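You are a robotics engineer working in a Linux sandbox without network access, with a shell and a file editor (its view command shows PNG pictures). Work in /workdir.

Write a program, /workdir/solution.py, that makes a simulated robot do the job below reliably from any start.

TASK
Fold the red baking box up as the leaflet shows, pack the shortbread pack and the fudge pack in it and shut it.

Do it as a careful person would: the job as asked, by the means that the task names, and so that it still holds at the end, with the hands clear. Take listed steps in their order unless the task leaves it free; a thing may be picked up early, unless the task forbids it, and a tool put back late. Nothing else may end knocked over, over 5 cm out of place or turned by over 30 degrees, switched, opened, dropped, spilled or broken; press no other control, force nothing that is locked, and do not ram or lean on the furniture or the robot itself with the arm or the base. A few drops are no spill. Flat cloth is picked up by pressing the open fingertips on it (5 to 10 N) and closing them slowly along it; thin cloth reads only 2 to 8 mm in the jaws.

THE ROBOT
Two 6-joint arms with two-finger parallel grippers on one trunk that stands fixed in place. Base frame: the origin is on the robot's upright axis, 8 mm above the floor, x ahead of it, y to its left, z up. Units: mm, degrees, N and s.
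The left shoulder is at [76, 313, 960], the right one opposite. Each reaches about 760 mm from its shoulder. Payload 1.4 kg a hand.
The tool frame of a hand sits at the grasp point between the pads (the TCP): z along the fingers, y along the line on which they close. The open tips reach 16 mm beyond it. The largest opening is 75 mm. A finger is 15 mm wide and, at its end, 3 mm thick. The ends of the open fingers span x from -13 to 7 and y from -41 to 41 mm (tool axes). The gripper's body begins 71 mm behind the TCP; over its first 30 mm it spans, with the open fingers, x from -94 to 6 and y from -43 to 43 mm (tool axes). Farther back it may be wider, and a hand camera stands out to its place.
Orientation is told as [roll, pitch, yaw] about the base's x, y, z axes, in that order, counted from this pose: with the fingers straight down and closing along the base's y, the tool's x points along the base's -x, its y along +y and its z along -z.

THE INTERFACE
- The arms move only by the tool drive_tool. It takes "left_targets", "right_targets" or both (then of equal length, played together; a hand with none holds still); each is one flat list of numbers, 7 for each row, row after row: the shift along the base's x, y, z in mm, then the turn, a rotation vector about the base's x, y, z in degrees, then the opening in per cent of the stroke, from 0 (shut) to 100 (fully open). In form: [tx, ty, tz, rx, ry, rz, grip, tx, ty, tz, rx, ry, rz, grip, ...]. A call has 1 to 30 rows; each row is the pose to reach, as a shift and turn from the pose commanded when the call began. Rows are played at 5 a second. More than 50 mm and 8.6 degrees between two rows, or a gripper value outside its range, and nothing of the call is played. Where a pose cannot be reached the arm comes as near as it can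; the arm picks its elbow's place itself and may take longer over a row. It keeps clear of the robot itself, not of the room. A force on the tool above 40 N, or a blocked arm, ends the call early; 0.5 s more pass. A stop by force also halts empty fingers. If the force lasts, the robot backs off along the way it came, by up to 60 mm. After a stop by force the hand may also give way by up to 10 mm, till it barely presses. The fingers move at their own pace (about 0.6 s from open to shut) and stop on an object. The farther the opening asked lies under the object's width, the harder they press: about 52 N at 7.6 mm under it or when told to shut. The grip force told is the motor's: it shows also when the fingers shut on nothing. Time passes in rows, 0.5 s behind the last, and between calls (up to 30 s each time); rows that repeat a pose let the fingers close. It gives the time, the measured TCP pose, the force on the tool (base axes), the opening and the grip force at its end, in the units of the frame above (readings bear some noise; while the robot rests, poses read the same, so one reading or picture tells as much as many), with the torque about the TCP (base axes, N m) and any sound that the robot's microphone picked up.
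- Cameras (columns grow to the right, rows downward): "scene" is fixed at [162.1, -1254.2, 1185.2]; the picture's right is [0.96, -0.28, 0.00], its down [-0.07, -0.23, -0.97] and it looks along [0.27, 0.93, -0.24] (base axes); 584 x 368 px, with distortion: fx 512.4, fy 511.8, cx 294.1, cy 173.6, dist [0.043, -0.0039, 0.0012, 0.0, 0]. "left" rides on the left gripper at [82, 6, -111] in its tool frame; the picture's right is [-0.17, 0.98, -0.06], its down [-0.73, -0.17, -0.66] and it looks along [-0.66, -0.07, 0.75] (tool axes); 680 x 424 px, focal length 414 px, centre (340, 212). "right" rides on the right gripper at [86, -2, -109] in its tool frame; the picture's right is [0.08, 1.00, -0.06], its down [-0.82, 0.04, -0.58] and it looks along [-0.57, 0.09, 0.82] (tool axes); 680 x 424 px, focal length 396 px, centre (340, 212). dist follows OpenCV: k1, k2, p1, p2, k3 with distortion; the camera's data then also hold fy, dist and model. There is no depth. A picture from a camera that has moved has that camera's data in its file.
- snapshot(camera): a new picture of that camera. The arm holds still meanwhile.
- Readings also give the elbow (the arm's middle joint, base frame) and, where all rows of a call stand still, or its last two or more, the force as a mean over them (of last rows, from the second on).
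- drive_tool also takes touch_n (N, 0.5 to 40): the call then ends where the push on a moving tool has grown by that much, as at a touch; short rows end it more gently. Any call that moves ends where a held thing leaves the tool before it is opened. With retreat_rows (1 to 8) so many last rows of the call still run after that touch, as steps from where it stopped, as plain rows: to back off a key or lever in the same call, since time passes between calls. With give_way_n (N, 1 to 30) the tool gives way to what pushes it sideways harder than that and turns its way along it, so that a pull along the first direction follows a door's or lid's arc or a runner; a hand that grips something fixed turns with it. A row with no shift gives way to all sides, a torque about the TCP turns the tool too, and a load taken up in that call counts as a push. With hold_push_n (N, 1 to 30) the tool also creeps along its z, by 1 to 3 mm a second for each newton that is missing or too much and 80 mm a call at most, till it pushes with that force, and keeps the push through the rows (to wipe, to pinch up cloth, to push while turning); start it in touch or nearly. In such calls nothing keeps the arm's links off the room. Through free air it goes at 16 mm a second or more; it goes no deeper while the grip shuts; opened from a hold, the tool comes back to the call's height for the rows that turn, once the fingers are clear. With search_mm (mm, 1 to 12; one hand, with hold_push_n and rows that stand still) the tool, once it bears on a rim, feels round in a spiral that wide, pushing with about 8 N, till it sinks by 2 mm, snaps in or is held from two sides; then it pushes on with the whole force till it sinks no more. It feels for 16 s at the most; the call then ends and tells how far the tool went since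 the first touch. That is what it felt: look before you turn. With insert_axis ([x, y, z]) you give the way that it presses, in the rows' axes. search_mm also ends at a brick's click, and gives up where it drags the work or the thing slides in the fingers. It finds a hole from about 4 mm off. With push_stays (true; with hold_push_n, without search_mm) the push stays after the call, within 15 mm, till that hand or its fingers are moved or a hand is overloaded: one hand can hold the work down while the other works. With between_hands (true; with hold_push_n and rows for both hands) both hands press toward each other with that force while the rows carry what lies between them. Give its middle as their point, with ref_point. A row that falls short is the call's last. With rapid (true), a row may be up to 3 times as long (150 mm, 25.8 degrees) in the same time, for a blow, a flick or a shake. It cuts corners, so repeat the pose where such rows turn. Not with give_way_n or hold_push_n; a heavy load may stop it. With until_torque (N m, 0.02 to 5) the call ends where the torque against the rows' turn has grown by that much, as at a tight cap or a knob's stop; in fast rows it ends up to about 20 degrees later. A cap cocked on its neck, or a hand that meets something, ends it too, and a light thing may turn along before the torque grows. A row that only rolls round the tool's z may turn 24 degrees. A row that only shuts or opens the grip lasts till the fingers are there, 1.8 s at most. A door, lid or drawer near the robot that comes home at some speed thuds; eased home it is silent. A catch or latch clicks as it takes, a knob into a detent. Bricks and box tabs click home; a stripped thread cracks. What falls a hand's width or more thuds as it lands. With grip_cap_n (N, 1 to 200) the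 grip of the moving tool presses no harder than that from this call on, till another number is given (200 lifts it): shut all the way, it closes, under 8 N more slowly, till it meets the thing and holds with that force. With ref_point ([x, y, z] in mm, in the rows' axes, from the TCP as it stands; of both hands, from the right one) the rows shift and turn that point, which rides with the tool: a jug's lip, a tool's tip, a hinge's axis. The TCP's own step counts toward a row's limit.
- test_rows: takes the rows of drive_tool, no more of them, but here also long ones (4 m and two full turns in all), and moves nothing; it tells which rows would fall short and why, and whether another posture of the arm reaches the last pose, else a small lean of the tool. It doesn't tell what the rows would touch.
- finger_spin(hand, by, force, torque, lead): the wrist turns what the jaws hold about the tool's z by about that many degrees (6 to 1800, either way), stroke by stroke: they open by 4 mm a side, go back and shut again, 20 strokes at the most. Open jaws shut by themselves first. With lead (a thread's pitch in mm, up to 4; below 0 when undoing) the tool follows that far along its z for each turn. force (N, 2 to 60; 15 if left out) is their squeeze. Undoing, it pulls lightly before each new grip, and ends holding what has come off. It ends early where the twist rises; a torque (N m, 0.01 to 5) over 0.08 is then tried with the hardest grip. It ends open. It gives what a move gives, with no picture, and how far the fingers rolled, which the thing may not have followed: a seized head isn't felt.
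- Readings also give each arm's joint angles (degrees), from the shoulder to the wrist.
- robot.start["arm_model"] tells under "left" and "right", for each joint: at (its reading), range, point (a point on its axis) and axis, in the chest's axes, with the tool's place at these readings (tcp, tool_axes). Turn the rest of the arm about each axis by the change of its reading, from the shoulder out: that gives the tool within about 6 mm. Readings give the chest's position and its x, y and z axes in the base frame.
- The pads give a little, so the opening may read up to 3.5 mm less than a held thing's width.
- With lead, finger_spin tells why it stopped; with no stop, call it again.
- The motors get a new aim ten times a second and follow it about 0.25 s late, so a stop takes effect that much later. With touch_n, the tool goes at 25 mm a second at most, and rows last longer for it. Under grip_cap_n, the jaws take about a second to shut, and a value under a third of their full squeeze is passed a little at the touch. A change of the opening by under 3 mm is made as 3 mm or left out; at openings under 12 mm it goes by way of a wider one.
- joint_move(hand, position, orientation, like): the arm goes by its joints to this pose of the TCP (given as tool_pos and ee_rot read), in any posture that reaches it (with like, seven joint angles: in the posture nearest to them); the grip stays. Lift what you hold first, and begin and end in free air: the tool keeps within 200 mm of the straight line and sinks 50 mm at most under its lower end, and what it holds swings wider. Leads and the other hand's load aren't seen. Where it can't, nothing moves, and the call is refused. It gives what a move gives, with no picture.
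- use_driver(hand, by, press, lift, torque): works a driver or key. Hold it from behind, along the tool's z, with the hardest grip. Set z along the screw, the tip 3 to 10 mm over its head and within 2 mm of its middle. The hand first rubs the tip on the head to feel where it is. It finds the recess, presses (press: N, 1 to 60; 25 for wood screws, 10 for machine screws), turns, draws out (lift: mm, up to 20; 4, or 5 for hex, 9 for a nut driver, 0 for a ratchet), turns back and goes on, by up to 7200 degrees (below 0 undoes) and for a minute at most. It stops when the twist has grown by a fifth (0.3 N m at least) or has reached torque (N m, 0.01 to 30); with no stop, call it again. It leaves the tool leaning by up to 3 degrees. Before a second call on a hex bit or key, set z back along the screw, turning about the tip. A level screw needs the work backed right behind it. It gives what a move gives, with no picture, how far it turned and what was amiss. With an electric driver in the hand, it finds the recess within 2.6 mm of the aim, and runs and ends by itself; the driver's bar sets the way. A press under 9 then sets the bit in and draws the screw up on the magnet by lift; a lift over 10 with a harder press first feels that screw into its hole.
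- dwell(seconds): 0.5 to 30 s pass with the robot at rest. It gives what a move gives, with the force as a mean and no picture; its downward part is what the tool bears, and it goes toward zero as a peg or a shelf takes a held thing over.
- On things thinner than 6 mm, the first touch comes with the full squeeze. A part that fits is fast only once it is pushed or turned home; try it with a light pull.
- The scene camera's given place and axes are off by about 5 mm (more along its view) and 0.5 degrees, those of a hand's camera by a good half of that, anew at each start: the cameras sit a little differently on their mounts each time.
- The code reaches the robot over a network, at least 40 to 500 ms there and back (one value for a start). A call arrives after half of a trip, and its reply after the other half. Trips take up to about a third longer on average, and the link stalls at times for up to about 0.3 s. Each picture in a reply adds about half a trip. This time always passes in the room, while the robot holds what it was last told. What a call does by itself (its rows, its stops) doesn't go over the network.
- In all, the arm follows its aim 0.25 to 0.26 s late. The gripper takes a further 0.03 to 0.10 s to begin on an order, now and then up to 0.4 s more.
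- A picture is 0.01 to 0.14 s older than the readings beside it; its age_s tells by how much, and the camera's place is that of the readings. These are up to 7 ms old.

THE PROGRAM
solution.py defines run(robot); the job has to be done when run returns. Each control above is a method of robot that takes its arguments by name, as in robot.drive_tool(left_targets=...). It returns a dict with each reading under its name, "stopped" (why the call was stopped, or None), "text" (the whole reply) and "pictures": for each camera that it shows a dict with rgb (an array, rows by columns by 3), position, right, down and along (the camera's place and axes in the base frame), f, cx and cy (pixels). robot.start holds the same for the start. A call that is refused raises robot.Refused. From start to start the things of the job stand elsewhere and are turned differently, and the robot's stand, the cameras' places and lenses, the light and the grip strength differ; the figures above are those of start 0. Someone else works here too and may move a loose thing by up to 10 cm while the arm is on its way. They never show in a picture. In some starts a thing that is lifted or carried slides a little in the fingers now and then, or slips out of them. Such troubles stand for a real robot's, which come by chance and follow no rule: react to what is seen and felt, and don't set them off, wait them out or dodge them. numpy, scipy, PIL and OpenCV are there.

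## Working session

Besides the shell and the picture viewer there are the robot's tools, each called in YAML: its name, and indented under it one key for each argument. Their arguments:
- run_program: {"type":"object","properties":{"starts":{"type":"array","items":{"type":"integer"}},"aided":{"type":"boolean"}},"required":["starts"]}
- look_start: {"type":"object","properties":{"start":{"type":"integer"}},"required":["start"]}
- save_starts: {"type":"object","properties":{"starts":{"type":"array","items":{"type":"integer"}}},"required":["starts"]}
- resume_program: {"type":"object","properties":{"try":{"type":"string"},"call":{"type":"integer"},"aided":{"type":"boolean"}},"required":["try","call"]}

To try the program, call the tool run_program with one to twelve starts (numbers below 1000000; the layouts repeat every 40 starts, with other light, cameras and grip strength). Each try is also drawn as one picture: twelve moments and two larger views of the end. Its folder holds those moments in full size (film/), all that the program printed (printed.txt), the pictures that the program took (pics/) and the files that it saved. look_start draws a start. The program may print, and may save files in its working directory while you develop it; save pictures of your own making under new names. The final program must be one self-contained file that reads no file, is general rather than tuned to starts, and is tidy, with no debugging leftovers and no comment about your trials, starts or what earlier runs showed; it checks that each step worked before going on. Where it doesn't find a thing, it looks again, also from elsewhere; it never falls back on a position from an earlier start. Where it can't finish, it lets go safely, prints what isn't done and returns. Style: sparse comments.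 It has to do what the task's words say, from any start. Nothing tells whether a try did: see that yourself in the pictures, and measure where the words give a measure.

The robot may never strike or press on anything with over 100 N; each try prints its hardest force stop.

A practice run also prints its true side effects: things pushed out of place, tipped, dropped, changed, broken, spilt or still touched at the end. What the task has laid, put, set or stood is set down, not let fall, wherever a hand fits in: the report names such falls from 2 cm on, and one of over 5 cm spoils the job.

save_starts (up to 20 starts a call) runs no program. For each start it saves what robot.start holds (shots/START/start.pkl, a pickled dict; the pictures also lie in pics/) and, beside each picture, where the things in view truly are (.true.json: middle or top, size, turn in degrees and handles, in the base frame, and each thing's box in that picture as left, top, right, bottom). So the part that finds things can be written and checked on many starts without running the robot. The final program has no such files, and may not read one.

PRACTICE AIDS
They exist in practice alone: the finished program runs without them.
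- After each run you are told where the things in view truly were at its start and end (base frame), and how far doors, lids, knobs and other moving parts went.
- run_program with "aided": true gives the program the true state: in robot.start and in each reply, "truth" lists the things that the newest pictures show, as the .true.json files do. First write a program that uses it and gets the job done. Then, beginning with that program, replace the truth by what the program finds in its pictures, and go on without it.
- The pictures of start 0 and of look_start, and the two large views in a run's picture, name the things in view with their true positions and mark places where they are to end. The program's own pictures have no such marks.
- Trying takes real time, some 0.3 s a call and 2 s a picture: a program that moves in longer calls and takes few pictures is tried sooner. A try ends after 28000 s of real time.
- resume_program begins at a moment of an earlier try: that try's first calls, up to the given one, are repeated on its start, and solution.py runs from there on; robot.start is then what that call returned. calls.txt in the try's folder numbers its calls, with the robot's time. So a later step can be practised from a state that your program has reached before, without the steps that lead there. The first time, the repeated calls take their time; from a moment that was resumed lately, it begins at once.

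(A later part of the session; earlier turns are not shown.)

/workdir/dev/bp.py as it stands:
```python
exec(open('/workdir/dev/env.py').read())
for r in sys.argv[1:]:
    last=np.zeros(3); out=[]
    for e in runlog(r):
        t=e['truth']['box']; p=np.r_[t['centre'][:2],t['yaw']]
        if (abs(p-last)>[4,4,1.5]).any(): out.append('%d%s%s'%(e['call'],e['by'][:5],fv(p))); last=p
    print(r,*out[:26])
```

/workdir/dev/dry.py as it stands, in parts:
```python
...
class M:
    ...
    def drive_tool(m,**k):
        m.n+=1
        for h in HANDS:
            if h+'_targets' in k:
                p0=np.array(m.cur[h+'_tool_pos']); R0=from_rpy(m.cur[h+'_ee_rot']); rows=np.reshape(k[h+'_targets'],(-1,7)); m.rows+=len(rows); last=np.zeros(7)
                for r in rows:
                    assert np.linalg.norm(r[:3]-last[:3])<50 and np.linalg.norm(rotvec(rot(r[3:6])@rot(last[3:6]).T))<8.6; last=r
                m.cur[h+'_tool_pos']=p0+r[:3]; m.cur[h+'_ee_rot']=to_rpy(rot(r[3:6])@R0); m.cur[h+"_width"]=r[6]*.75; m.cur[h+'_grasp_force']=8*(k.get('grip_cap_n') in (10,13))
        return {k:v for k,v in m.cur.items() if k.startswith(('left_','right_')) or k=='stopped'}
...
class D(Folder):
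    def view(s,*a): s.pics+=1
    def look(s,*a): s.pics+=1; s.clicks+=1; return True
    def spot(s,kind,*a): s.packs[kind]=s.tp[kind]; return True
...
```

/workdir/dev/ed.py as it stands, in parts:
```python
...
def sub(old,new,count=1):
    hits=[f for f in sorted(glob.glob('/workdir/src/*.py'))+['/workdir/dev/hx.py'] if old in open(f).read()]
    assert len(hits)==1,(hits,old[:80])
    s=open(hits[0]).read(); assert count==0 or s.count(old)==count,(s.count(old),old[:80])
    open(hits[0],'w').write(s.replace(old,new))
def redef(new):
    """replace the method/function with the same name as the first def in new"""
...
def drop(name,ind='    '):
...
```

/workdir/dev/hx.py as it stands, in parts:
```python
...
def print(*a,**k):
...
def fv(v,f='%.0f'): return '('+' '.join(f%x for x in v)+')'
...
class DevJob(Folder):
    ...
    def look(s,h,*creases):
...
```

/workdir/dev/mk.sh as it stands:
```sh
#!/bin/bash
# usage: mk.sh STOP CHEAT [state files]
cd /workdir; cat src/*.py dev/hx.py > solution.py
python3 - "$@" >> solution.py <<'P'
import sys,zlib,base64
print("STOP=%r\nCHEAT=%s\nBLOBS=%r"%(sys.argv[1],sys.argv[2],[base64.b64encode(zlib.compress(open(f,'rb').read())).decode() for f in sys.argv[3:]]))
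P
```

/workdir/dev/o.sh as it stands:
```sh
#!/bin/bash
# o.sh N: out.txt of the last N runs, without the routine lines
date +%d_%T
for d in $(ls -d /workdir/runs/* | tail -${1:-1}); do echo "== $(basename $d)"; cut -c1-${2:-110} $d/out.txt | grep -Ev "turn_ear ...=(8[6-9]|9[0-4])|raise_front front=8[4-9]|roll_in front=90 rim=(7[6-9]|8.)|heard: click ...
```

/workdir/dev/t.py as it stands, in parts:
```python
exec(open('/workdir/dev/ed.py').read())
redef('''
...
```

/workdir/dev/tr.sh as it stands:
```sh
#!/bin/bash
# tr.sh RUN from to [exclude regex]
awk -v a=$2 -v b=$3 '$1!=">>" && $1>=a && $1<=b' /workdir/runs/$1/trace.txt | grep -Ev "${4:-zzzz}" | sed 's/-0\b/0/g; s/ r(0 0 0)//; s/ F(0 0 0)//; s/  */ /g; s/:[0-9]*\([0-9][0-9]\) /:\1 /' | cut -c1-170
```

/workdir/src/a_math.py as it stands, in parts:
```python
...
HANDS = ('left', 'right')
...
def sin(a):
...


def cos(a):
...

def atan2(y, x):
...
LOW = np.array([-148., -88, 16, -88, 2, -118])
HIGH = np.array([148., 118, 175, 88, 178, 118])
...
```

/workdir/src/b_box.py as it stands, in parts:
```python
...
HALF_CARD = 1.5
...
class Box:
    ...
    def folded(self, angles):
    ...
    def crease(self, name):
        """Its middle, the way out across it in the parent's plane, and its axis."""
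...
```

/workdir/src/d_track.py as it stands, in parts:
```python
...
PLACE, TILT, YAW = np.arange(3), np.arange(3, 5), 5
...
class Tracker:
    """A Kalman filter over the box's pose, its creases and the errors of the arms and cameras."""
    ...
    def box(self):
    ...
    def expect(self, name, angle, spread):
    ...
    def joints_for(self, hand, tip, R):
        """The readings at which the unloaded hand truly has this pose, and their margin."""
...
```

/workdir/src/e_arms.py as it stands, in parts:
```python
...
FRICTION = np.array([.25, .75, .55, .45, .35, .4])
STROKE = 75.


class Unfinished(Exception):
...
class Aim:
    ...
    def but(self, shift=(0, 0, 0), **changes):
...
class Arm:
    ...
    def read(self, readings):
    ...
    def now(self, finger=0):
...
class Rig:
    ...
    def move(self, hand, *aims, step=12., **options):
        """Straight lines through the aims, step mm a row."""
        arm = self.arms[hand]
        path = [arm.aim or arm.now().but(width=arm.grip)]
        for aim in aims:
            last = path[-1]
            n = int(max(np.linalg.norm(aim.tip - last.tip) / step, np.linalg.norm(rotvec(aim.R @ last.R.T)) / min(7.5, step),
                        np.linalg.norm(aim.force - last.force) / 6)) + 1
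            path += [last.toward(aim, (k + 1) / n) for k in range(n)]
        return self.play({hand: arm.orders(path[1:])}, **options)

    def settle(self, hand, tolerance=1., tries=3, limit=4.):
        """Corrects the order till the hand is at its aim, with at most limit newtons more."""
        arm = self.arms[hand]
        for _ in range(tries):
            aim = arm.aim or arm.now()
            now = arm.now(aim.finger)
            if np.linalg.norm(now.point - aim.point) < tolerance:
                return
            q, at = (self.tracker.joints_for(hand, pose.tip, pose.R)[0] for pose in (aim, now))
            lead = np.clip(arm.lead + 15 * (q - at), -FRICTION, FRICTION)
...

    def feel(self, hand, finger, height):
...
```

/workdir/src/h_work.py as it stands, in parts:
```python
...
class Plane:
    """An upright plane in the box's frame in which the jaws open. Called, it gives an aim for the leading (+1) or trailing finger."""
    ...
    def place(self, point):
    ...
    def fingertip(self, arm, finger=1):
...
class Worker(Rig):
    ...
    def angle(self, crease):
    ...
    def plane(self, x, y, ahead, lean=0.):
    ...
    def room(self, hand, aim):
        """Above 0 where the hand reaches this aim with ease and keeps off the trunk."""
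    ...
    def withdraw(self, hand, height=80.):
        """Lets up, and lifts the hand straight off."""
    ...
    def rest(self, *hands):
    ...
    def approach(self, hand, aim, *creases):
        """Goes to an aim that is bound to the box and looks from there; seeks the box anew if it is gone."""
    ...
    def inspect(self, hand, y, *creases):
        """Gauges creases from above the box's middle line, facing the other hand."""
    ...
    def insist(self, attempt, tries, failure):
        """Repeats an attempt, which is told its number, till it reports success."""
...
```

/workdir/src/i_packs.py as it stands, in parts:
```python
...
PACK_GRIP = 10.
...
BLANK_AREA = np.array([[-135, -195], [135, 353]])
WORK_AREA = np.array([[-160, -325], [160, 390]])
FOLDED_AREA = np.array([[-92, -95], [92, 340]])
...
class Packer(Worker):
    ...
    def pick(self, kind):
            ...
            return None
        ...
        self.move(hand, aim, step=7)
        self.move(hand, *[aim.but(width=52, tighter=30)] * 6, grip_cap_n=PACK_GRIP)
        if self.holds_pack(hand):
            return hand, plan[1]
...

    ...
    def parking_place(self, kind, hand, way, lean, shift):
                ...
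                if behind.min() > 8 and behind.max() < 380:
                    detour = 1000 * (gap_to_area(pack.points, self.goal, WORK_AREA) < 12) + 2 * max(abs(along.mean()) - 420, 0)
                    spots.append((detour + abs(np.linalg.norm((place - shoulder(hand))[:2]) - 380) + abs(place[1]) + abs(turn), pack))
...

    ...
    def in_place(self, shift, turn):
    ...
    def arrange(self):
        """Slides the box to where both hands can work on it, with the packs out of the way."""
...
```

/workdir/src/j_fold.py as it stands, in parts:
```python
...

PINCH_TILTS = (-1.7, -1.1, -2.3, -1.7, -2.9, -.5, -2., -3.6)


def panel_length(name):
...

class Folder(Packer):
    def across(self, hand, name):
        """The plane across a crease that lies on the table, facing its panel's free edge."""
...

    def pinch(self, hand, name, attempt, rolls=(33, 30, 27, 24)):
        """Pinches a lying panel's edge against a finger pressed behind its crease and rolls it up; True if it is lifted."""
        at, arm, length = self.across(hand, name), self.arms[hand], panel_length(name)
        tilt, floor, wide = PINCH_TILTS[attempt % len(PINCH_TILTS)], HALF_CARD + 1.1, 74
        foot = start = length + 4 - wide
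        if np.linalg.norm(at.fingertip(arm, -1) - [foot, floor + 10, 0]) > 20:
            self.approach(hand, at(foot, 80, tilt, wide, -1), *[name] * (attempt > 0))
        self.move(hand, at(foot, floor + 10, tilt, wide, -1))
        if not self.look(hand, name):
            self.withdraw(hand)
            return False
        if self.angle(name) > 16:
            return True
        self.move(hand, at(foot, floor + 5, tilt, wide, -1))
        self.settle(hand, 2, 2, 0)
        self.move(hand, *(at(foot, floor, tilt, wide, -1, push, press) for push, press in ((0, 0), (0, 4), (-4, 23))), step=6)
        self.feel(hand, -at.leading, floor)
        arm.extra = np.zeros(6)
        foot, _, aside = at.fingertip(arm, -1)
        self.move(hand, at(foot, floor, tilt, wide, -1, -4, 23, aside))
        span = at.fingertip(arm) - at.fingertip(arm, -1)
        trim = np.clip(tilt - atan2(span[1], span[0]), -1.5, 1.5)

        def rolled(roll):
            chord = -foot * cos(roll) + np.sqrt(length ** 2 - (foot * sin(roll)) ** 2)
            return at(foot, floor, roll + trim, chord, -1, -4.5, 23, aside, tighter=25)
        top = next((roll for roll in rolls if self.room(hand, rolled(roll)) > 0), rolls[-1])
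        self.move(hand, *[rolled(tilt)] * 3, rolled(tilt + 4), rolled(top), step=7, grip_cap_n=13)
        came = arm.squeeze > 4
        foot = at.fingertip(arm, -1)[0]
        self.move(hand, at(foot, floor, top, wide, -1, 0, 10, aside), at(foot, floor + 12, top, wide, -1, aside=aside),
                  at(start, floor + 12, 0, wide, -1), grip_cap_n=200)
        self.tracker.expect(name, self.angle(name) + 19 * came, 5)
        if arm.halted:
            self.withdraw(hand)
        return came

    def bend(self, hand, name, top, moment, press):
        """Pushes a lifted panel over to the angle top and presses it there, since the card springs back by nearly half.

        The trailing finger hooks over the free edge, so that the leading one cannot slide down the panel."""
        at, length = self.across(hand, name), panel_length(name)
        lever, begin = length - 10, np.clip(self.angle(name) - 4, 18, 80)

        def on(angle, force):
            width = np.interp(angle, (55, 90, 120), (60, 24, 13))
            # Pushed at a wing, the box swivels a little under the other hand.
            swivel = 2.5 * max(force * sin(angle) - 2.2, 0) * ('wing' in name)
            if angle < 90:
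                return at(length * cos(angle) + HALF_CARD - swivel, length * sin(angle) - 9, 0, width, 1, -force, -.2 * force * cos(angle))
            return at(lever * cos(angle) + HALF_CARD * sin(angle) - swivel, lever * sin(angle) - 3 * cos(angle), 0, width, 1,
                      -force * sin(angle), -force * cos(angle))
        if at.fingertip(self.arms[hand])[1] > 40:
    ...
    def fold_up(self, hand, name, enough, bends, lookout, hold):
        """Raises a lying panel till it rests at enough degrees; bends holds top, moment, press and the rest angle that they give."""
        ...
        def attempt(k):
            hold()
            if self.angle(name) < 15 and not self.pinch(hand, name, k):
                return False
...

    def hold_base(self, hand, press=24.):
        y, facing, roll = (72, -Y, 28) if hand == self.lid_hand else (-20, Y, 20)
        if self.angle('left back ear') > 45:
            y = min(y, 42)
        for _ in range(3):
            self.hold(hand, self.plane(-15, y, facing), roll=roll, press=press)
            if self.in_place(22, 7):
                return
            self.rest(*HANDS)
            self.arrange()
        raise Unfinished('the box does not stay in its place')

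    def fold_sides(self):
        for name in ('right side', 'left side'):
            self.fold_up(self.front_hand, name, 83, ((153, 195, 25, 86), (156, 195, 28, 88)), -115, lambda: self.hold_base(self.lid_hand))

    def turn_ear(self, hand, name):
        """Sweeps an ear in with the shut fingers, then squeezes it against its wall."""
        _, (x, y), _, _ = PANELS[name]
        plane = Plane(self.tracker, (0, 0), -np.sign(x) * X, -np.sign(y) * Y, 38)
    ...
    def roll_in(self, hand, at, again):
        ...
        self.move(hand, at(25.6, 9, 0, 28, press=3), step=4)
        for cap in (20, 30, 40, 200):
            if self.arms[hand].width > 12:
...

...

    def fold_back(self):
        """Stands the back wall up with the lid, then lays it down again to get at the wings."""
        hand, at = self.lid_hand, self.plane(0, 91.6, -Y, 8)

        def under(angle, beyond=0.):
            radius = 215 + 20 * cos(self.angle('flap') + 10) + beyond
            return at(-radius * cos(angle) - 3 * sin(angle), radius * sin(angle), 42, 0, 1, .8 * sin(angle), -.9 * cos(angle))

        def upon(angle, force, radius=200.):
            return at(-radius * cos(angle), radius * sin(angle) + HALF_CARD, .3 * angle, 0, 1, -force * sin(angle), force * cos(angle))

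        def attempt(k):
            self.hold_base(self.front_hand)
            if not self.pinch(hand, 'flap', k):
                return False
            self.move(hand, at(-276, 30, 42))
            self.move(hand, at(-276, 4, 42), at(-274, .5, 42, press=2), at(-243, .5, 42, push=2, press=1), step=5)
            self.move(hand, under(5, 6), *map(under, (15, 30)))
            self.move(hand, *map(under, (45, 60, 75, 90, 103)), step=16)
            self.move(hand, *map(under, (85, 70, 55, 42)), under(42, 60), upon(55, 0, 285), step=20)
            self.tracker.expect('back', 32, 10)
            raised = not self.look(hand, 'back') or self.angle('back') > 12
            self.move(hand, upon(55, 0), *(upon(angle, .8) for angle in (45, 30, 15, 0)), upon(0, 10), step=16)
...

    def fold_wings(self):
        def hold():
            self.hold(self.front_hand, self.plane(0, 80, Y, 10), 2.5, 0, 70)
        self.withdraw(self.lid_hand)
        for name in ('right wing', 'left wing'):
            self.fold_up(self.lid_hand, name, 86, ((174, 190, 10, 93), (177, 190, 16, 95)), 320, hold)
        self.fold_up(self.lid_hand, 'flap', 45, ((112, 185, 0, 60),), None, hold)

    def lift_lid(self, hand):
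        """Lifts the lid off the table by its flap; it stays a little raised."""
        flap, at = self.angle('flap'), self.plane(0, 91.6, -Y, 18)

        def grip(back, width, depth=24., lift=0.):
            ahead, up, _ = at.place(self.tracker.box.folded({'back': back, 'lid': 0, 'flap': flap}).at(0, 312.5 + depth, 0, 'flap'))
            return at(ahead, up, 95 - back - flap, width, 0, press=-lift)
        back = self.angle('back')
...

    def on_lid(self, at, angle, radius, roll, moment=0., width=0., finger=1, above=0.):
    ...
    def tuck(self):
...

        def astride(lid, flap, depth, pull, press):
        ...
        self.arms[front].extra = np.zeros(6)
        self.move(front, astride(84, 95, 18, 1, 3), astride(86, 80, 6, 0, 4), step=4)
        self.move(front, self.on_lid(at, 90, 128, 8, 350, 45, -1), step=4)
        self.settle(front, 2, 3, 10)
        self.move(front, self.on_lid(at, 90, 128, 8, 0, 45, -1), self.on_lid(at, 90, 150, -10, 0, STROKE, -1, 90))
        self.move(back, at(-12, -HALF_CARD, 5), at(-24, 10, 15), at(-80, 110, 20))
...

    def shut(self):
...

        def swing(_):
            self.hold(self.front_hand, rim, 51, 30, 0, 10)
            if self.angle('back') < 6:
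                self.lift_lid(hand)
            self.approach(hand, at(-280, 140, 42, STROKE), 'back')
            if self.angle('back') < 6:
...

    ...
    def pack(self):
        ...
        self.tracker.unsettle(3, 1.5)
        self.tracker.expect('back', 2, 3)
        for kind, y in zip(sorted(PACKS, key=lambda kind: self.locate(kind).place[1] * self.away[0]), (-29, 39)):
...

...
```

View /workdir/dev/a.png

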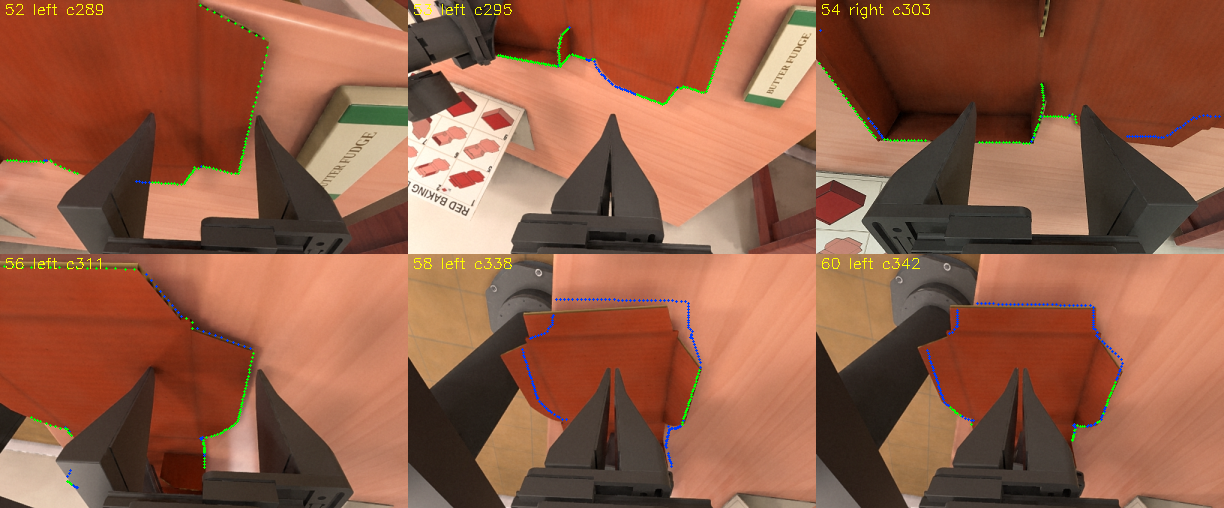

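```bash
cd /workdir; cat > /tmp/e.py <<'E'
exec(open('/workdir/dev/ed.py').read())
sub("""        path = [arm.aim or arm.now().but(width=arm.grip)]
""","""        path = [arm.aim or arm.now().but(width=arm.grip)]
        if options.get('grip_cap_n') == UNCAPPED:
            path = [path[0].but(width=arm.width, tighter=0)]
""")
sub("STROKE = 75.\n","STROKE = 75.\nUNCAPPED = 200\n")
import glob
for f in glob.glob('/workdir/src/*.py'):
    s=open(f).read(); open(f,'w').write(s.replace('grip_cap_n=200','grip_cap_n=UNCAPPED').replace('(20, 30, 40, 200)','(20, 30, 40, UNCAPPED)'))
sub("        if self.angle(name) > 16:\n","        if self.angle(name) > lifted_at(name):\n")
sub("if self.angle(name) < 15 and not self.pinch","if self.angle(name) < lifted_at(name) and not self.pinch")
sub("""class Folder(Packer):""","""def lifted_at(name):
    return 62 if 'wing' in name else 16


class Folder(Packer):""")
sub("""        came = arm.squeeze > 4
""","""        if 'wing' in name:
            # A wing is squeezed on past upright, since a push that far out would swivel the box.
            self.move(hand, rolled(top).but(width=19, tighter=0), step=2, grip_cap_n=UNCAPPED)
        came = arm.squeeze > 4
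""")
sub("self.tracker.expect(name, self.angle(name) + 19 * came, 5)","self.tracker.expect(name, 1.2 * lifted_at(name) if came else self.angle(name), 5)")
sub("""            # Pushed at a wing, the box swivels a little under the other hand.
            swivel = 2.5 * max(force * sin(angle) - 2.2, 0) * ('wing' in name)
""","")
sub("HALF_CARD - swivel, length","HALF_CARD, length")
sub("""sin(angle) - swivel, lever * sin(angle) - 3 * cos(angle), 0, width, 1,
                      -force""","sin(angle), lever * sin(angle) - 3 * cos(angle), 0, width, 1, -force")
drop('lift_lid')
redef('''
    def fold_back(self):
        """Stands the back wall up with the lid, then lays it down again to get at the wings."""
        hand, at = self.lid_hand, self.plane(0, 91.6, -Y, 8)

        def upon(angle, force):
            return at(-200 * cos(angle), 200 * sin(angle) + HALF_CARD, .3 * angle, 0, 1, -force * sin(angle), force * cos(angle))

        def attempt(k):
            self.hold_base(self.front_hand)
            if self.angle('flap') < lifted_at('flap') and not self.pinch(hand, 'flap', k):
                return False
            self.lift_lid(hand, 89, 36)
            self.tracker.expect('back', 31, 10)
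            self.approach(hand, at(-165, 235, 16), 'back')
            raised = self.angle('back') > 22
            self.move(hand, upon(55, 0), *(upon(angle, .8) for angle in (45, 30, 15, 0)), upon(0, 10), step=16)
            self.tracker.expect('back', 0, .5)
            self.tracker.expect('lid', 0, 2)
            return raised
        self.insist(attempt, 14, 'the back wall cannot be raised')
''')
sub('''    def fold_back(self):''','''    def lift_lid(self, hand, top, end):
        """Takes the lid by its flap, lifts it till the back wall stands at the angle top, and lets go at the angle end."""
        at, back = self.plane(0, 91.6, -Y, 20), self.angle('back')

        def grip(angle, width, depth=24., pull=0., short=0.):
            flap = max(self.angle('flap'), 40 - angle / 6)
            ahead, up, _ = at.place(self.tracker.box.folded({'back': angle, 'lid': 0, 'flap': flap}).at(0, 312.5 + depth, 0, 'flap'))
            return at(ahead - short, up, 95 - angle - flap, width, 0, -pull * cos(angle + 15), -pull * sin(angle + 15))
        self.approach(hand, grip(back, STROKE, 110), 'flap')
        short = np.clip(44 - self.angle('flap'), 0, 22)
        self.move(hand, grip(back, 40, 60, 0, short), grip(back, 36, 26, 0, short))
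        self.move(hand, grip(back, 36), step=6)
        self.move(hand, *[grip(back + 2, 0)] * 7, grip_cap_n=14)
        # The pull keeps the lid in line with the back wall till the wall's own crease has given way.
        self.move(hand, *(grip(angle, 0, pull=3.5 * (top > 80)) for angle in (15, 30, 45) if angle > back), grip(60, 0, pull=1), step=16)
        self.move(hand, grip((60 + top) / 2, 0, pull=.5), grip(top, 0), step=16)
        self.move(hand, *(grip(angle, 0) for angle in np.linspace(top, end, 4)[1:]), step=18)
        self.move(hand, grip(end, 50), grip(end, 50, 75), grip_cap_n=UNCAPPED)
        self.tracker.expect('lid', 0, 3)

    def fold_back(self):''')
sub("""            if self.angle('back') < 6:
                self.lift_lid(hand)
""","""            if self.angle('back') < 3.5 or not k:
                self.lift_lid(hand, 66, 20)
""")
sub("            if self.angle('back') < 6:\n                return False","            if self.angle('back') < 3.5:\n                return False")
sub("def swing(_):","def swing(k):")
sub("astride(84, 95, 18, 1, 3), astride(86, 80, 6, 0, 4)","astride(84, 95, 18, 1, 2), astride(86, 80, 6, 0, 2)")
sub("self.on_lid(at, 90, 128, 8, 350, 45, -1)","self.on_lid(at, 89, 128, 8, 200, 45, -1)")
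sub("self.on_lid(at, 90, 128, 8, 0, 45, -1)","self.on_lid(at, 89, 128, 8, 0, 45, -1)")
sub("self.tracker.expect('back', 2, 3)","self.tracker.expect('back', 1, 2)")
E
python3 /tmp/e.py; sed -i "s/8\*(k.get('grip_cap_n') in (10,13))/8*(k.get('grip_cap_n') in (10,13) or abs(r[6]*.75-19)<.01)/; s/def look(s,\*a): s.pics+=1;/def look(s,*a): s.pics+=1; s.tracker.x[ANGLE['back']]+=5*('back' in a);/" dev/dry.py; export OMP_NUM_THREADS=1; python3 dev/dry.py fold "[(150,0),(340,0)]" | grep -v "leaf\|hand.*:4"; grep -h "spot#\|LOST" runs/073_start48/trace.txt runs/073_start52/trace.txt | cut -c1-90;  ls runs/073_start4[57]/state_fold_back*
```

```text
150/0 (234, 1972, 49)
340/0 (234, 1968, 49)
turn_ear:147 hand 150/0:39 340/0:39 
turn_ear:148 hand 150/0:39 340/0:39 
turn_ear:143 trunk 150/0:51 
lift_lid:253 j4 150/0:-2 340/0:-5 
lift_lid:253 order 150/0:-3 340/0:-6 
tuck:315 hand 150/0:29 340/0:29 
tuck:316 hand 150/0:34 340/0:34 
14 spot#10 shortbread survey:1090 (2 -2 -0) (423 441 758)
14 spot#10 fudge survey:1090 (1 1 0) (613 -307 758)
17 spot#11 shortbread pick:1152 (4 -1 -0) (423 441 758)
25 spot#12 shortbread pick:1152 (4 0 -0) (423 441 758)
37 spot#13 shortbread clear_away:1228 (5 -2 0) (396 443 758)
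407 spot#65 shortbread pick:1152 (3 -1 1) (396 443 758)
423 spot#67 shortbread pack_in:1328 (7 -0 -0) (390 58 761)
427 spot#68 fudge pick:1152 (4 1 0) (613 -307 758)
>> 435 look#69 r pack_in:1328 LOST (4 1 -1 1)
447 spot#71 fudge pack_in:1328 (6 1 0) (387 -12 761)
14 spot#10 shortbread survey:1090 (9 6 0) (422 -622 742)
14 spot#10 fudge survey:1090 (5 2 0) (643 223 742)
354 spot#60 shortbread pick:1152 (8 2 0) (422 -622 742)
362 spot#61 shortbread pick:1152 (10 1 0) (416 -532 742)
364 spot#62 shortbread pick:1152 (13 5 0) (416 -532 742)
380 spot#64 shortbread pack_in:1328 (11 5 1) (380 -60 745)
383 spot#65 fudge pick:1152 (9 6 0) (643 223 742)
400 spot#67 fudge pack_in:1328 (11 4 1) (378 11 745)
runs/073_start45/state_fold_back_222.pkl
runs/073_start47/state_fold_back_267.pkl
```

```bash
cd /workdir; dev/tr.sh 073_start48 15 32; dev/tr.sh 073_start52 354 362; cat > /tmp/t.py <<'E'
exec(open('/workdir/dev/env.py').read())
t=Tracker(); t.x[PLACE]=[400,-30,750]
for cx in (380,412):
  t.x[0]=cx
  for lean in (10,20,30,40):
    at=Plane(t,(0,91.6),-Y,X,lean); print(cx,lean,[fv(t.joints_for('left',a.tip,a.R)[0][3:]) for a in (at(-240,15,55),at(-105,212,5),at(6,243,-19),at(-76,222,-28))])
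print(LOW,HIGH)
E
python3 /tmp/t.py
```

```text
15 travel:40 r (-93 645 197) e(0 -1 -1) |7 w75/0 
16 travel:40 l (229 -150 76) e(0 0 -1) F(0 0 1) |6 w75/0 
17 spot#11 shortbread pick:52 (4 -1 0) (423 441 758)
18 travel:40 l (197 -166 57) e(1 1 0) |5 w75/0 
19 pick:66 l (197 -168 28) e(1 -1 0) |3 w75/0 
20 pick:68 l (196 -167 2) e(0 0 0) |2 w75/0 
21 pick:69 l (197 -167 2) e(1 0 0) |1 w52/0 
22 pick:72 l (199 -166 2) e(1 1 0) |5 w75/0 
23 withdraw:34 l (197 -165 76) e(-1 2 -3) F(0 0 1) |4 w75/0 
24 travel:40 l (227 -150 75) e(0 0 -2) |5 w75/0 
25 spot#12 shortbread pick:52 (4 0 0) (423 441 758)
26 travel:40 l (196 -166 57) e(0 1 0) |1 w75/0 dB(2 2 0 1)
27 pick:66 l (197 -167 28) e(1 0 0) |2 w75/0 
28 pick:68 l (197 -167 2) e(0 1 0) F(0 0 1) |2 w75/0 
29 pick:69 l (198 -167 2) e(2 0 0) |2 w52/9 
30 withdraw:34 l (197 -167 31) e(1 1 -4) F(0 0 1) |3 w51/9 
31 travel:40 l (221 -156 31) e(1 0 -3) F(0 0 2) |8 w51/9 
32 set_down:89 l (221 -154 32) e(1 2 0) |3 w51/9 
354 spot#60 shortbread pick:52 (8 2 0) (422 -622 742)
355 travel:40 r (43 -593 60) e(1 2 1) |8 w75/0 
356 pick:66 r (42 -593 30) e(-1 1 0) F(0 0 1) |5 w75/0 
357 pick:68 r (44 -594 6) e(1 1 2) |5 w75/0 
358 pick:69 r (39 -596 5) e(-3 -2 1) r(0 1 0) F(1 0 -1) |11 w33/0 
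359 pick:72 r (42 -598 7) e(2 -2 3) F(0 0 -1) |5 w75/0 
360 withdraw:34 r (38 -598 77) e(-1 -2 0) F(0 0 -1) |6 w75/0 
361 travel:40 r (43 -559 77) e(-1 1 -2) |8 w75/0 
362 spot#61 shortbread pick:52 (10 1 0) (416 -532 742)
380 10 ['(46 36 -29)', '(66 88 20)', '(114 110 42)', '(94 118 36)']
380 20 ['(26 33 -20)', '(54 92 22)', '(93 117 42)', '(81 124 35)']
380 30 ['(2 30 -8)', '(42 97 23)', '(78 124 41)', '(68 129 32)']
380 40 ['(-28 30 7)', '(30 103 24)', '(63 131 39)', '(53 135 28)']
412 10 ['(48 36 -26)', '(68 88 18)', '(112 111 39)', '(99 118 34)']
412 20 ['(26 33 -15)', '(55 92 20)', '(99 117 38)', '(82 124 32)']
412 30 ['(1 31 -3)', '(42 96 21)', '(78 123 37)', '(67 129 28)']
412 40 ['(-29 31 12)', '(29 101 22)', '(62 130 34)', '(51 134 24)']
[-148.  -88.   16.  -88.    2. -118.] [148. 118. 175.  88. 178. 118.]
```

```bash
cd /workdir; cat > /tmp/e.py <<'E'
exec(open('/workdir/dev/ed.py').read())
sub("self.plane(0, 91.6, -Y, 20), self.angle('back')","self.plane(0, 91.6, -Y, 28), self.angle('back')")
sub("""        self.move(hand, *[aim.but(width=52, tighter=30)] * 6, grip_cap_n=PACK_GRIP)
""","""        self.close_on(hand, aim.but(width=52, tighter=30), PACK_GRIP)
""")
sub("self.move(hand, *[grip(back + 2, 0)] * 7, grip_cap_n=14)","self.close_on(hand, grip(back + 2, 0), 14)")
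sub("""    def settle(self""","""    def close_on(self, hand, aim, cap):
        for rows in (6, 3, 3):
            self.move(hand, *[aim] * rows, grip_cap_n=cap)
            if self.arms[hand].squeeze > 3:
                return

    def settle(self""")
E
python3 /tmp/e.py; export OMP_NUM_THREADS=1; python3 dev/dry.py fold "[(150,0),(340,0)]" | grep -v "pinch\|bend\|turn_ear"; dev/mk.sh none 0 runs/073_start4[57]/state_fold_back*
```

```text
150/0 (238, 1987, 49)
340/0 (238, 1984, 49)
seat:206 hand 150/0:42 340/0:42 
seat:207 hand 150/0:42 340/0:42 
tuck:315 hand 150/0:29 340/0:29 
tuck:316 hand 150/0:34 340/0:34 
```

resume_program:
  try: "073_start47"
  call: 267
  aided: true

```text
start 47: the program ran to its end; ended at 850 s after 221 calls; force stops 2, the hardest at 57 N; side effects: baking box is still touched; baking box back is still touched; picture: runs/074_start47/film.png
truly, at the start (base frame, mm): red baking box middle [456.0, -155.0, 735.0], turned 11.0 degrees; shortbread pack middle [413.0, -555.0, 743.0], turned -156.0 degrees; red baking box inside top [456.0, -154.0, 736.0], turned 11.0 degrees; fudge pack middle [485.0, 279.0, 743.0], turned 110.0 degrees; red baking box lid flap middle [394.0, 171.0, 735.0], turned to 0.0 degrees (shut 90.0, open 0.0); red baking box left front ear middle [369.0, -291.0, 735.0], turned to -0.0 degrees (shut 90.0, open 0.0); red baking box left lid wing middle [314.0, 51.0, 735.0], turned to 0.0 degrees (shut 90.0, open 0.0); red baking box lid middle [414.0, 67.0, 735.0], turned to 0.0 degrees (shut 90.0, open 0.0); red baking box inner wall middle [487.0, -322.0, 735.0], turned to 0.0 degrees (shut 90.0, open 0.0); red baking box right lid wing middle [512.0, 89.0, 735.0], turned to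 0.0 degrees (shut 90.0, open 0.0); red baking box wall top middle [482.0, -296.0, 735.0], turned to -0.0 degrees (shut 90.0, open 0.0)
truly, at the end (base frame, mm): red baking box middle [404.0, -22.0, 735.0], turned 28.0 degrees; shortbread pack middle [413.0, -555.0, 743.0], turned -156.0 degrees; red baking box inside top [403.0, -20.0, 736.0], turned 28.0 degrees; fudge pack middle [417.0, 392.0, 743.0], turned -171.0 degrees; red baking box back wall middle [350.0, 81.0, 735.0], turned to -0.0 degrees (shut 90.0, open 0.0); red baking box left back ear middle [310.0, 28.0, 759.0], turned to 91.2 degrees (shut 90.0, open 0.0); red baking box right back ear middle [416.0, 85.0, 759.0], turned to 87.7 degrees (shut 90.0, open 0.0); red baking box lid flap middle [252.0, 271.0, 756.0], turned to 24.6 degrees (shut 90.0, open 0.0); red baking box left lid wing middle [209.0, 135.0, 741.0], turned to 0.3 degrees (shut 90.0, open 0.0); red baking box right side middle [481.0, 18.0, 759.0], turned to 89.2 degrees (shut 90.0, open 0.0); red baking box lid middle [299.0, 179.0, 741.0], turned to 3.8 degrees (shut 90.0, open 0.0); red baking box inner wall middle [443.0, -97.0, 759.0], turned to 89.9 degrees (shut 90.0, open 0.0); red baking box wall top middle [445.0, -100.0, 783.0], turned to 89.3 degrees (shut 90.0, open 0.0); red baking box front wall middle [446.0, -103.0, 759.0], turned to 89.4 degrees (shut 90.0, open 0.0); red baking box right lid wing middle [370.0, 218.0, 759.0], turned to 94.3 degrees (shut 90.0, open 0.0)
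truly, parts that move: red baking box lid flap turns from 90 (shut) to 0 (open) degrees: 0 at the start, 0 to 32.9 on the way, 24.6 at the end; red baking box left front ear turns from 90 (shut) to 0 (open) degrees: -0 at the start, -75.6 to 170.4 on the way, 89.6 at the end; red baking box left lid wing turns from 90 (shut) to 0 (open) degrees: 0 at the start, 0 to 0.3 on the way, 0.3 at the end; red baking box lid turns from 90 (shut) to 0 (open) degrees: 0 at the start, 0 to 26.3 on the way, 3.8 at the end; red baking box inner wall turns from 90 (shut) to 0 (open) degrees: 0 at the start, 0 to 108.3 on the way, 89.9 at the end; red baking box right lid wing turns from 90 (shut) to 0 (open) degrees: 0 at the start, 0 to 172 on the way, 94.3 at the end; red baking box wall top turns from 90 (shut) to 0 (open) degrees: -0 at the start, -0 to 97.2 on the way, 89.3 at the end; red baking box left side turns from 90 (shut) to 0 (open) degrees: 0 at the start, 0 to 160.7 on the way, 89.2 at the end
```

```bash
cd /workdir; dev/o.sh 1; grep -h "lift_lid\|fold_back" runs/074*/trace.txt | cut -c1-120
```

```text
04_18:22:27
== 074_start47
0-flap=24|1+flap=24|288 lift_lid back=22 lid=10 flap=25|267 fold_back back=0 lid=0 flap=25|0-RW=4|! 329 stopped in (left hand): force on tool passed its limit at 57 N (readi|! 353 stopped in (left hand): arm was blocked (hand on something outside); |3-RW=74|4+RW=74|RW=74|! 408 stopped in (left hand): held thing left tool; commanded pose is now m|RW=74|! 429 stopped in (left hand): held thing left tool; commanded pose is now m|RW=74|RW=94|! 454 stopped in (left hand): arm was blocked (arm near robots body); comma|! 466 left : (: arm would meet robots body|! 477 left : (: arm would meet robots body|! 488 left : (: arm would meet robots body|^^^^^^^^^^^^^^^^^^^^^^^^^^^^^^|RuntimeError: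 too many stops||
291 look#4 l lift_lid:1583  (-4 5 -1 0) flap=25/24
292 lift_lid:1585 l (3 352 28) e(3 1 13) r(-3 -0 1) F(2 -3 -5) |8 w35/0 
293 lift_lid:1586 l (6 333 28) e(6 2 14) r(-2 -2 1) F(1 -3 -5) |6 w35/0 
295 lift_lid:1589 l (-4 202 209) e(-4 -0 -6) r(0 1 -0) F(-0 1 3) |6 w2/24  flap=20 lid=26 back=40 RBE=85
296 lift_lid:1590 l (-3 90 239) e(-3 4 -4) r(1 1 -0) F(-0 -1 1) |8 w2/24  flap=17 back=67 RBE=88
297 lift_lid:1591 l (-3 278 150) e(-3 -0 -3) r(0 1 -0) F(-0 0 2) |3 w2/24  flap=26 lid=12 back=26
298 lift_lid:1592 l (-0 296 200) e(-0 0 -1) r(0 -0 0) F(-0 0 1) |4 w50/0  flap=25 back=22 lid=10
>> 288 lift_lid back=22 lid=10 flap=25
300 look#5 l fold_back:1614  (-3 7 -0 1) back=25/22
301 fold_back:1614 l (-3 291 2) e(-3 -1 0) r(-0 1 0) F(0 0 -11) |14 w0/41  lid=-0 back=-0 dB(-3 7 -0 1)
>> 267 fold_back back=-0 lid=-0 flap=25
```

```bash
cd /workdir; dev/tr.sh 074_start47 293 294; dev/tr.sh 074_start47 326 330; dev/tr.sh 074_start47 350 354; dev/tr.sh 074_start47 370 412 'travel|withdraw|hold|look'; python3 dev/bp.py 074
```

```text
293 lift_lid:86 l (6 333 28) e(6 2 14) r(-2 -2 1) F(1 -3 -5) |6 w35/0 
294 close_on:14 l (-2 328 22) e(-2 -3 0) r(-1 0 0) F(-1 0 0) |1 w3/25 flap=33 lid=2
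326 pinch:77 l (49 267 2) e(-3 -1 -1) r(0 1 0) F(-4 0 -23) |25 w74/0 lid=0
327 pinch:81 l (49 267 2) e(0 0 0) F(-4 0 -23) |23 w74/0 
328 pinch:89 l (50 264 4) e(0 -3 1) r(-1 0 -1) F(-5 1 -22) |18 w58/8 RW=64
329 pinch:92 l (67 272 10) F(0 -1 -4) |5 w16/0 RW=29 dB(-2 0 0 5)
330 withdraw:43 l (71 276 84) e(4 4 5) r(1 -1 1) F(0 -1 0) |3 w16/0 lid=3
350 pinch:77 l (51 268 3) e(0 0 1) F(-4 0 -23) |26 w74/0 lid=0
351 pinch:81 l (49 269 2) e(-3 0 -1) F(-4 0 -22) |24 w74/0 
352 pinch:89 l (49 268 1) e(-3 0 -1) r(0 2 0) F(-5 0 -21) |18 w51/7 RW=78
353 pinch:92 l (85 272 23) F(2 -1 -2) |3 w19/0 RW=41 dB(-4 3 0 4)
354 withdraw:43 l (72 275 70) e(-14 3 -9) r(1 4 0) F(5 0 -1) |4 w18/0 RW=38 lid=5
371 pinch:69 l (50 269 12) e(-2 1 -1) |2 w75/0 lid=4 dB(-3 7 0 1)
373 pinch:75 l (51 269 7) e(-1 1 0) F(0 0 1) |4 w75/0 lid=1 dB(-2 5 0 1)
374 pinch:77 l (49 267 3) e(-2 -1 0) F(-4 0 -23) |24 w75/0 lid=0
375 pinch:81 l (47 269 2) e(-2 1 0) F(-4 0 -23) |23 w75/0 
376 pinch:89 l (47 267 4) e(-3 -1 1) r(-1 3 0) F(-4 1 -21) |20 w39/0 RW=103
377 pinch:92 l (46 268 1) e(-4 0 -2) r(0 1 0) F(-6 0 -20) |26 w18/0 RW=144
378 pinch:95 l (51 268 15) e(-1 0 0) |2 w74/0 RW=74 lid=3
379 pinch:69 l (51 268 13) e(-1 0 0) |6 w74/0 
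381 bend:24 l (81 267 29) e(3 -1 -1) r(-1 -1 0) F(-4 0 1) |8 w20/2 RW=92 lid=7 dB(-4 3 0 1)
382 settle:30 l (81 266 31) e(3 -2 2) r(0 -1 0) F(-4 1 0) |4 w20/2 lid=8
383 settle:30 l (80 267 29) e(3 -1 -1) r(0 -1 0) F(-5 1 2) |3 w20/2 RW=93
384 settle:30 l (81 266 32) e(3 -2 2) F(-5 1 0) |6 w20/2 
385 bend:24 l (67 271 25) e(0 3 -2) F(-6 0 1) |9 w13/3 RW=102 lid=6 dB(-3 3 0 4)
386 settle:30 l (67 270 27) e(0 2 0) r(1 0 0) F(-6 0 -1) |6 w13/3 
387 bend:24 l (66 271 22) e(4 3 -1) r(1 -1 0) F(-7 0 0) |8 w13/4 RW=104 lid=4
388 settle:30 l (64 272 23) e(2 4 -1) r(1 0 0) F(-7 -1 1) |7 w13/4 RW=105
389 settle:30 l (64 271 24) e(2 3 1) r(1 0 0) F(-7 -2 -1) |7 w13/4 
390 settle:30 l (63 272 23) e(1 4 0) r(1 0 0) F(-8 -2 0) |10 w13/4 RW=106
391 bend:27 l (64 272 9) e(11 4 3) r(1 -2 1) F(-5 -3 -2) |7 w13/2 RW=100 lid=0
392 bend:29 l (64 271 8) e(11 3 2) r(1 -3 0) F(-6 -3 -5) |10 w13/3 
393 bend:31 l (105 269 79) e(-1 1 -1) |2 w60/0 RW=74 lid=6
398 bend:16 l (104 268 27) e(-2 0 -1) r(0 1 0) |2 w69/0 dB(-3 6 0 0)
399 bend:24 l (80 266 30) e(3 -2 0) r(0 -1 0) F(-4 0 -1) |8 w20/2 RW=96
400 settle:30 l (80 268 30) e(2 0 0) r(0 -1 0) F(-4 0 1) |3 w20/2 RW=99
401 bend:24 l (75 267 27) e(7 -1 0) r(0 -1 0) F(-6 0 -2) |8 w14/3 RW=114
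402 settle:30 l (74 267 27) e(7 -1 0) r(-1 -1 0) F(-7 0 1) |9 w14/4 RW=117 lid=5
403 settle:30 l (74 267 29) e(6 -1 2) r(0 -1 0) F(-7 0 -1) |8 w14/4 lid=6
404 settle:30 l (64 270 26) e(-4 2 -1) r(0 1 0) F(-7 0 0) |8 w14/3 lid=4 dB(-2 7 0 3)
405 bend:24 l (62 271 21) e(0 3 -2) F(-7 0 -1) |10 w14/4 lid=2
406 settle:30 l (61 271 23) e(-1 3 0) r(1 0 0) F(-7 0 -1) |9 w14/5 
407 bend:27 l (63 272 12) e(10 4 8) r(2 -2 1) F(-3 -1 -7) |9 w13/2 RW=114 lid=0
409 play:79 r (-4 80 3) e(-7 -1 1) r(0 1 3) F(0 0 -24) |24 w70/0 RW=84 lid=2 dB(-2 6 0 5)
409 bend:29 l (62 272 9) |1 w13/0 
410 bend:31 l (101 266 78) e(-5 -2 -2) r(0 1 0) F(1 0 0) |3 w60/0 RW=74 lid=7
074 274hold:(385 -25 1) 340hold:(390 -24 6) 364hold:(392 -24 10) 395inspe(393 -24 13) 413inspe(394 -24 18) 435inspe(400 -23 25) 453inspe(404 -22 27)
```

View /workdir/runs/074_start47/film.png

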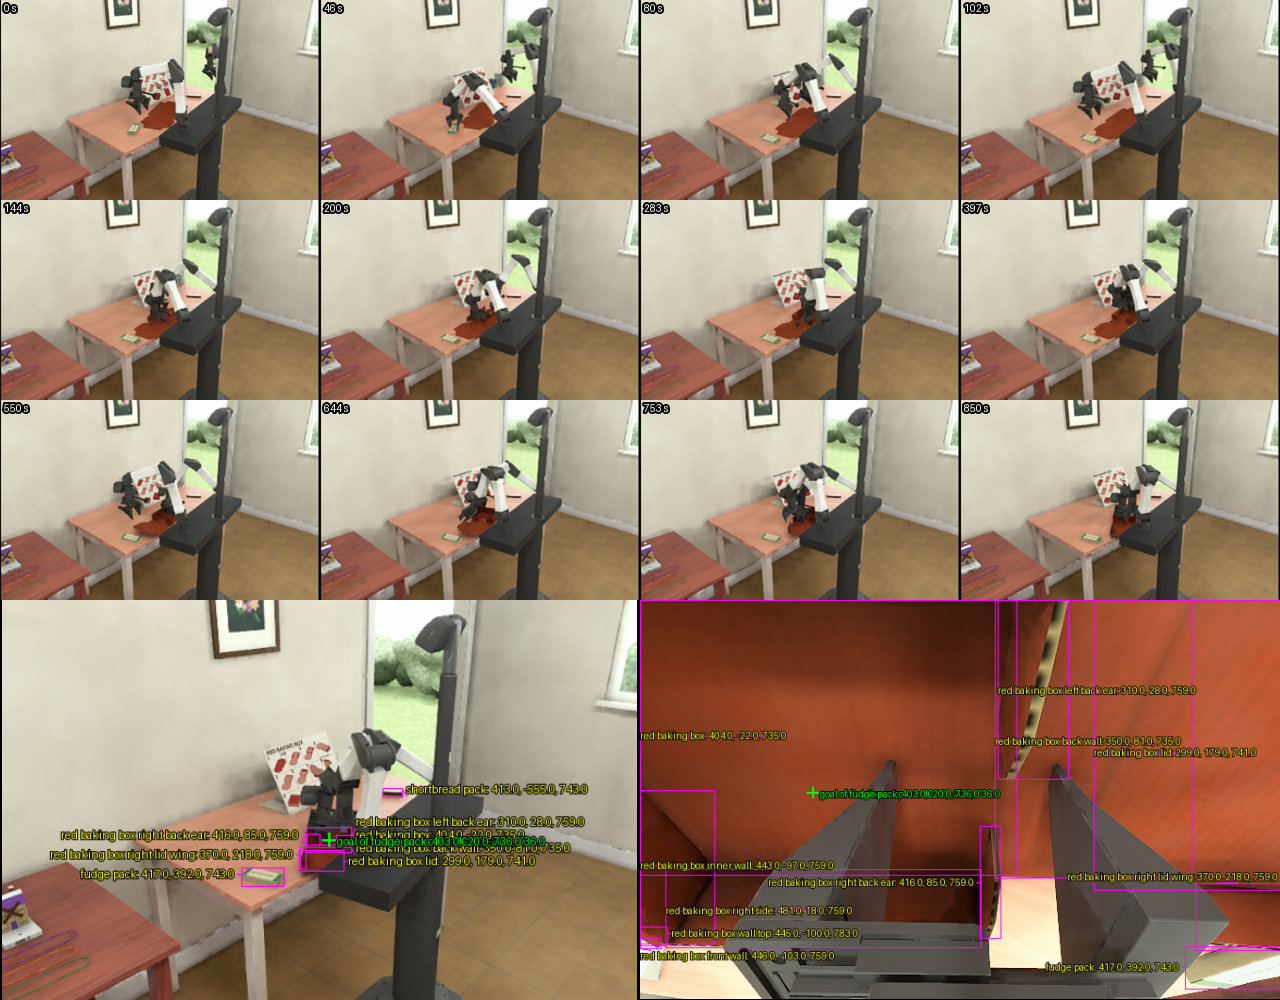

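```bash
cd /workdir; cat > /tmp/e.py <<'E'
exec(open('/workdir/dev/ed.py').read())
drop('lifted_at','')
sub("PINCH_TILTS = (-1.7, -1.1, -2.3, -1.7, -2.9, -.5, -2., -3.6)","PINCH_TILTS = (-1.7, -1.1, -2.3, -1.7, -2.9, -.5, -2., -3.6)\nLIFTED = 16")
redef('''
    def pinch(self, hand, name, attempt, rolls=(33, 30, 27, 24)):
        """Pinches a panel's edge against a finger pressed behind its crease and rolls it up; True if it is lifted, or a wing creased."""
        at, arm, length = self.across(hand, name), self.arms[hand], panel_length(name)
        tilt, floor, wide = PINCH_TILTS[attempt % len(PINCH_TILTS)], HALF_CARD + 1.1, 74
        foot = start = length + 4 - wide
        if arm.halted or np.linalg.norm(at.fingertip(arm, -1) - [foot, floor + 10, 0]) > 20:
            self.approach(hand, at(foot, 80, tilt, wide, -1), *[name] * (attempt > 0))
        self.move(hand, at(foot, floor + 10, tilt, wide, -1))
        if not self.look(hand, name):
            self.withdraw(hand)
            return False
        if self.angle(name) > LIFTED and 'wing' not in name:
            return True
        self.move(hand, at(foot, floor + 5, tilt, wide, -1))
        self.settle(hand, 2, 2, 0)
        self.move(hand, *(at(foot, floor, tilt, wide, -1, push, press) for push, press in ((0, 0), (0, 4), (-4, 23))), step=6)
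        self.feel(hand, -at.leading, floor)
        arm.extra = np.zeros(6)
        foot, _, aside = at.fingertip(arm, -1)
        self.move(hand, at(foot, floor, tilt, wide, -1, -4, 23, aside))
        span = at.fingertip(arm) - at.fingertip(arm, -1)
        trim = np.clip(tilt - atan2(span[1], span[0]), -1.5, 1.5)

        def rolled(roll):
            chord = -foot * cos(roll) + np.sqrt(length ** 2 - (foot * sin(roll)) ** 2)
            return at(foot, floor, roll + trim, chord, -1, -4.5, 23, aside, tighter=25)
        top = next((roll for roll in rolls if self.room(hand, rolled(roll)) > 0), rolls[-1])
        self.move(hand, *[rolled(tilt)] * 3, rolled(tilt + 4), rolled(top), step=7, grip_cap_n=13)
        # Short of 60 degrees from the jaws' line, the edge would jam on the pad instead of sliding.
        if 'wing' in name and self.angle(name) > 22 and arm.width + foot * cos(top) < length * cos(60) and not arm.halted:
            self.move(hand, rolled(top).but(width=18, tighter=0), step=2, grip_cap_n=UNCAPPED)
            self.flatten(hand, at, top)
            return True
        came = arm.squeeze > 4
        foot = at.fingertip(arm, -1)[0]
        self.move(hand, at(foot, floor, top, wide, -1, 0, 10, aside), at(foot, floor + 12, top, wide, -1, aside=aside),
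                  at(start, floor + 12, 0, wide, -1), grip_cap_n=UNCAPPED)
        self.tracker.expect(name, self.angle(name) + 19 * came, 5)
        return came and 'wing' not in name and not arm.halted

    def flatten(self, hand, at, roll):
        """Takes the trailing finger out from under a squeezed wing, while the leading one presses the wing flat."""
        ahead, up, aside = at.fingertip(self.arms[hand])
        self.move(hand, at(ahead, up, roll, 18, 1, -4, 7, aside), at(ahead - 5, up - 1, 8, 45, 1, -3, 7, aside), step=3)
        self.move(hand, at(ahead - 7, 5, 0, 45, 1, -2, 9, aside), at(ahead - 7, 5, -3, 45, 1, -1.5, 18, aside), step=4)
        self.move(hand, at(ahead - 5, 12, 0, 45, 1, -2, 3), at(0, 30, 0, 50), at(24, 32, 0, 60), at(24, 80, 0, 60))
''')
sub("if self.angle(name) < lifted_at(name) and not","if self.angle(name) < LIFTED and not")
sub("self.angle('flap') < lifted_at('flap')","self.angle('flap') < LIFTED")
redef('''
    def fold_wings(self):
        hand = self.lid_hand
        self.withdraw(hand)
        for name in ('right wing', 'left wing'):
            def attempt(k):
                self.hold_back()
                if not self.pinch(hand, name, k):
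                    return False
                self.tracker.expect(name, 92, 10)
                self.inspect(hand, 320, name)
                return self.angle(name) > 88 - k / 2
            self.insist(attempt, 16, f'the {name} does not stand up')
        self.fold_up(hand, 'flap', 45, ((112, 185, 0, 60),), None, self.hold_back)
''')
redef('''
    def hold_base(self, hand, press=24.):
        y, facing, roll = (72, -Y, 28) if hand == self.lid_hand else (-20, Y, 20)
        if self.angle('left back ear') > 45:
            y = min(y, 42)
        self.hold_in_place(hand, self.plane(-15, y, facing), HALF_CARD, roll, 0, press)

    def hold_back(self):
        self.hold_in_place(self.front_hand, self.plane(0, 80, Y, 10), 2.5, 0, 70)

    def hold_in_place(self, *hold):
        for _ in range(3):
            self.hold(*hold)
            if self.in_place(22, 8):
                return
            self.rest(*HANDS)
            self.arrange()
        raise Unfinished('the box does not stay in its place')
''')
sub("""        lever, begin = length - 10, np.clip(self.angle(name) - 4, 18, 80)
""","""        lever, begin = length - 10, np.clip(self.angle(name) - 4, 18, 80)
        at.origin[2] = max(at.place(self.tracker.box.crease(name)[0])[1] - 3, 0)
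""")
sub("flap = max(self.angle('flap'), 40 - angle / 6)","flap = max(self.angle('flap') - 10, 35 - angle) if fresh else self.angle('flap') + 2")
sub("95 - angle - flap, width","90 - angle - flap, width")
sub("at, back = self.plane(0, 91.6, -Y, 28), self.angle('back')","at, back, fresh = self.plane(0, 91.6, -Y, 25), self.angle('back'), top > 80")
sub("""        self.move(hand, *(grip(angle, 0, pull=3.5 * (top > 80)) for angle in (15, 30, 45) if angle > back), grip(60, 0, pull=1), step=16)
        self.move(hand, grip((60 + top) / 2, 0, pull=.5), grip(top, 0), step=16)
""","""        self.move(hand, *(grip(max(angle, back), 0, pull=6 * fresh) for angle in (10, 24)), step=14)
        self.move(hand, *(grip(max(angle, back), 0, pull=6 * fresh) for angle in (38,)), step=14)
        self.move(hand, *(grip(angle, 0, pull=2.5 * fresh) for angle in np.linspace(50, top, 3)), step=16)
""")
sub("WORK_AREA = np.array([[-160, -325], [160, 390]])","WORK_AREAS = np.array([[[-160, -325], [160, 390]], [[-65, 390], [65, 480]]])")
redef('''
def gap_to_area(points, box, *areas):
    flat = ((points - box.origin) @ box.R)[:, :2]
    return min(np.linalg.norm(flat - np.clip(flat, *area), axis=1).min() for area in areas)
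''')
sub("self.goal, WORK_AREA)","self.goal, *WORK_AREAS)",2)
E
python3 /tmp/e.py; dev/mk.sh pack 0 runs/073_start4[57]/state_fold_back*
```

```text
(no output)
```

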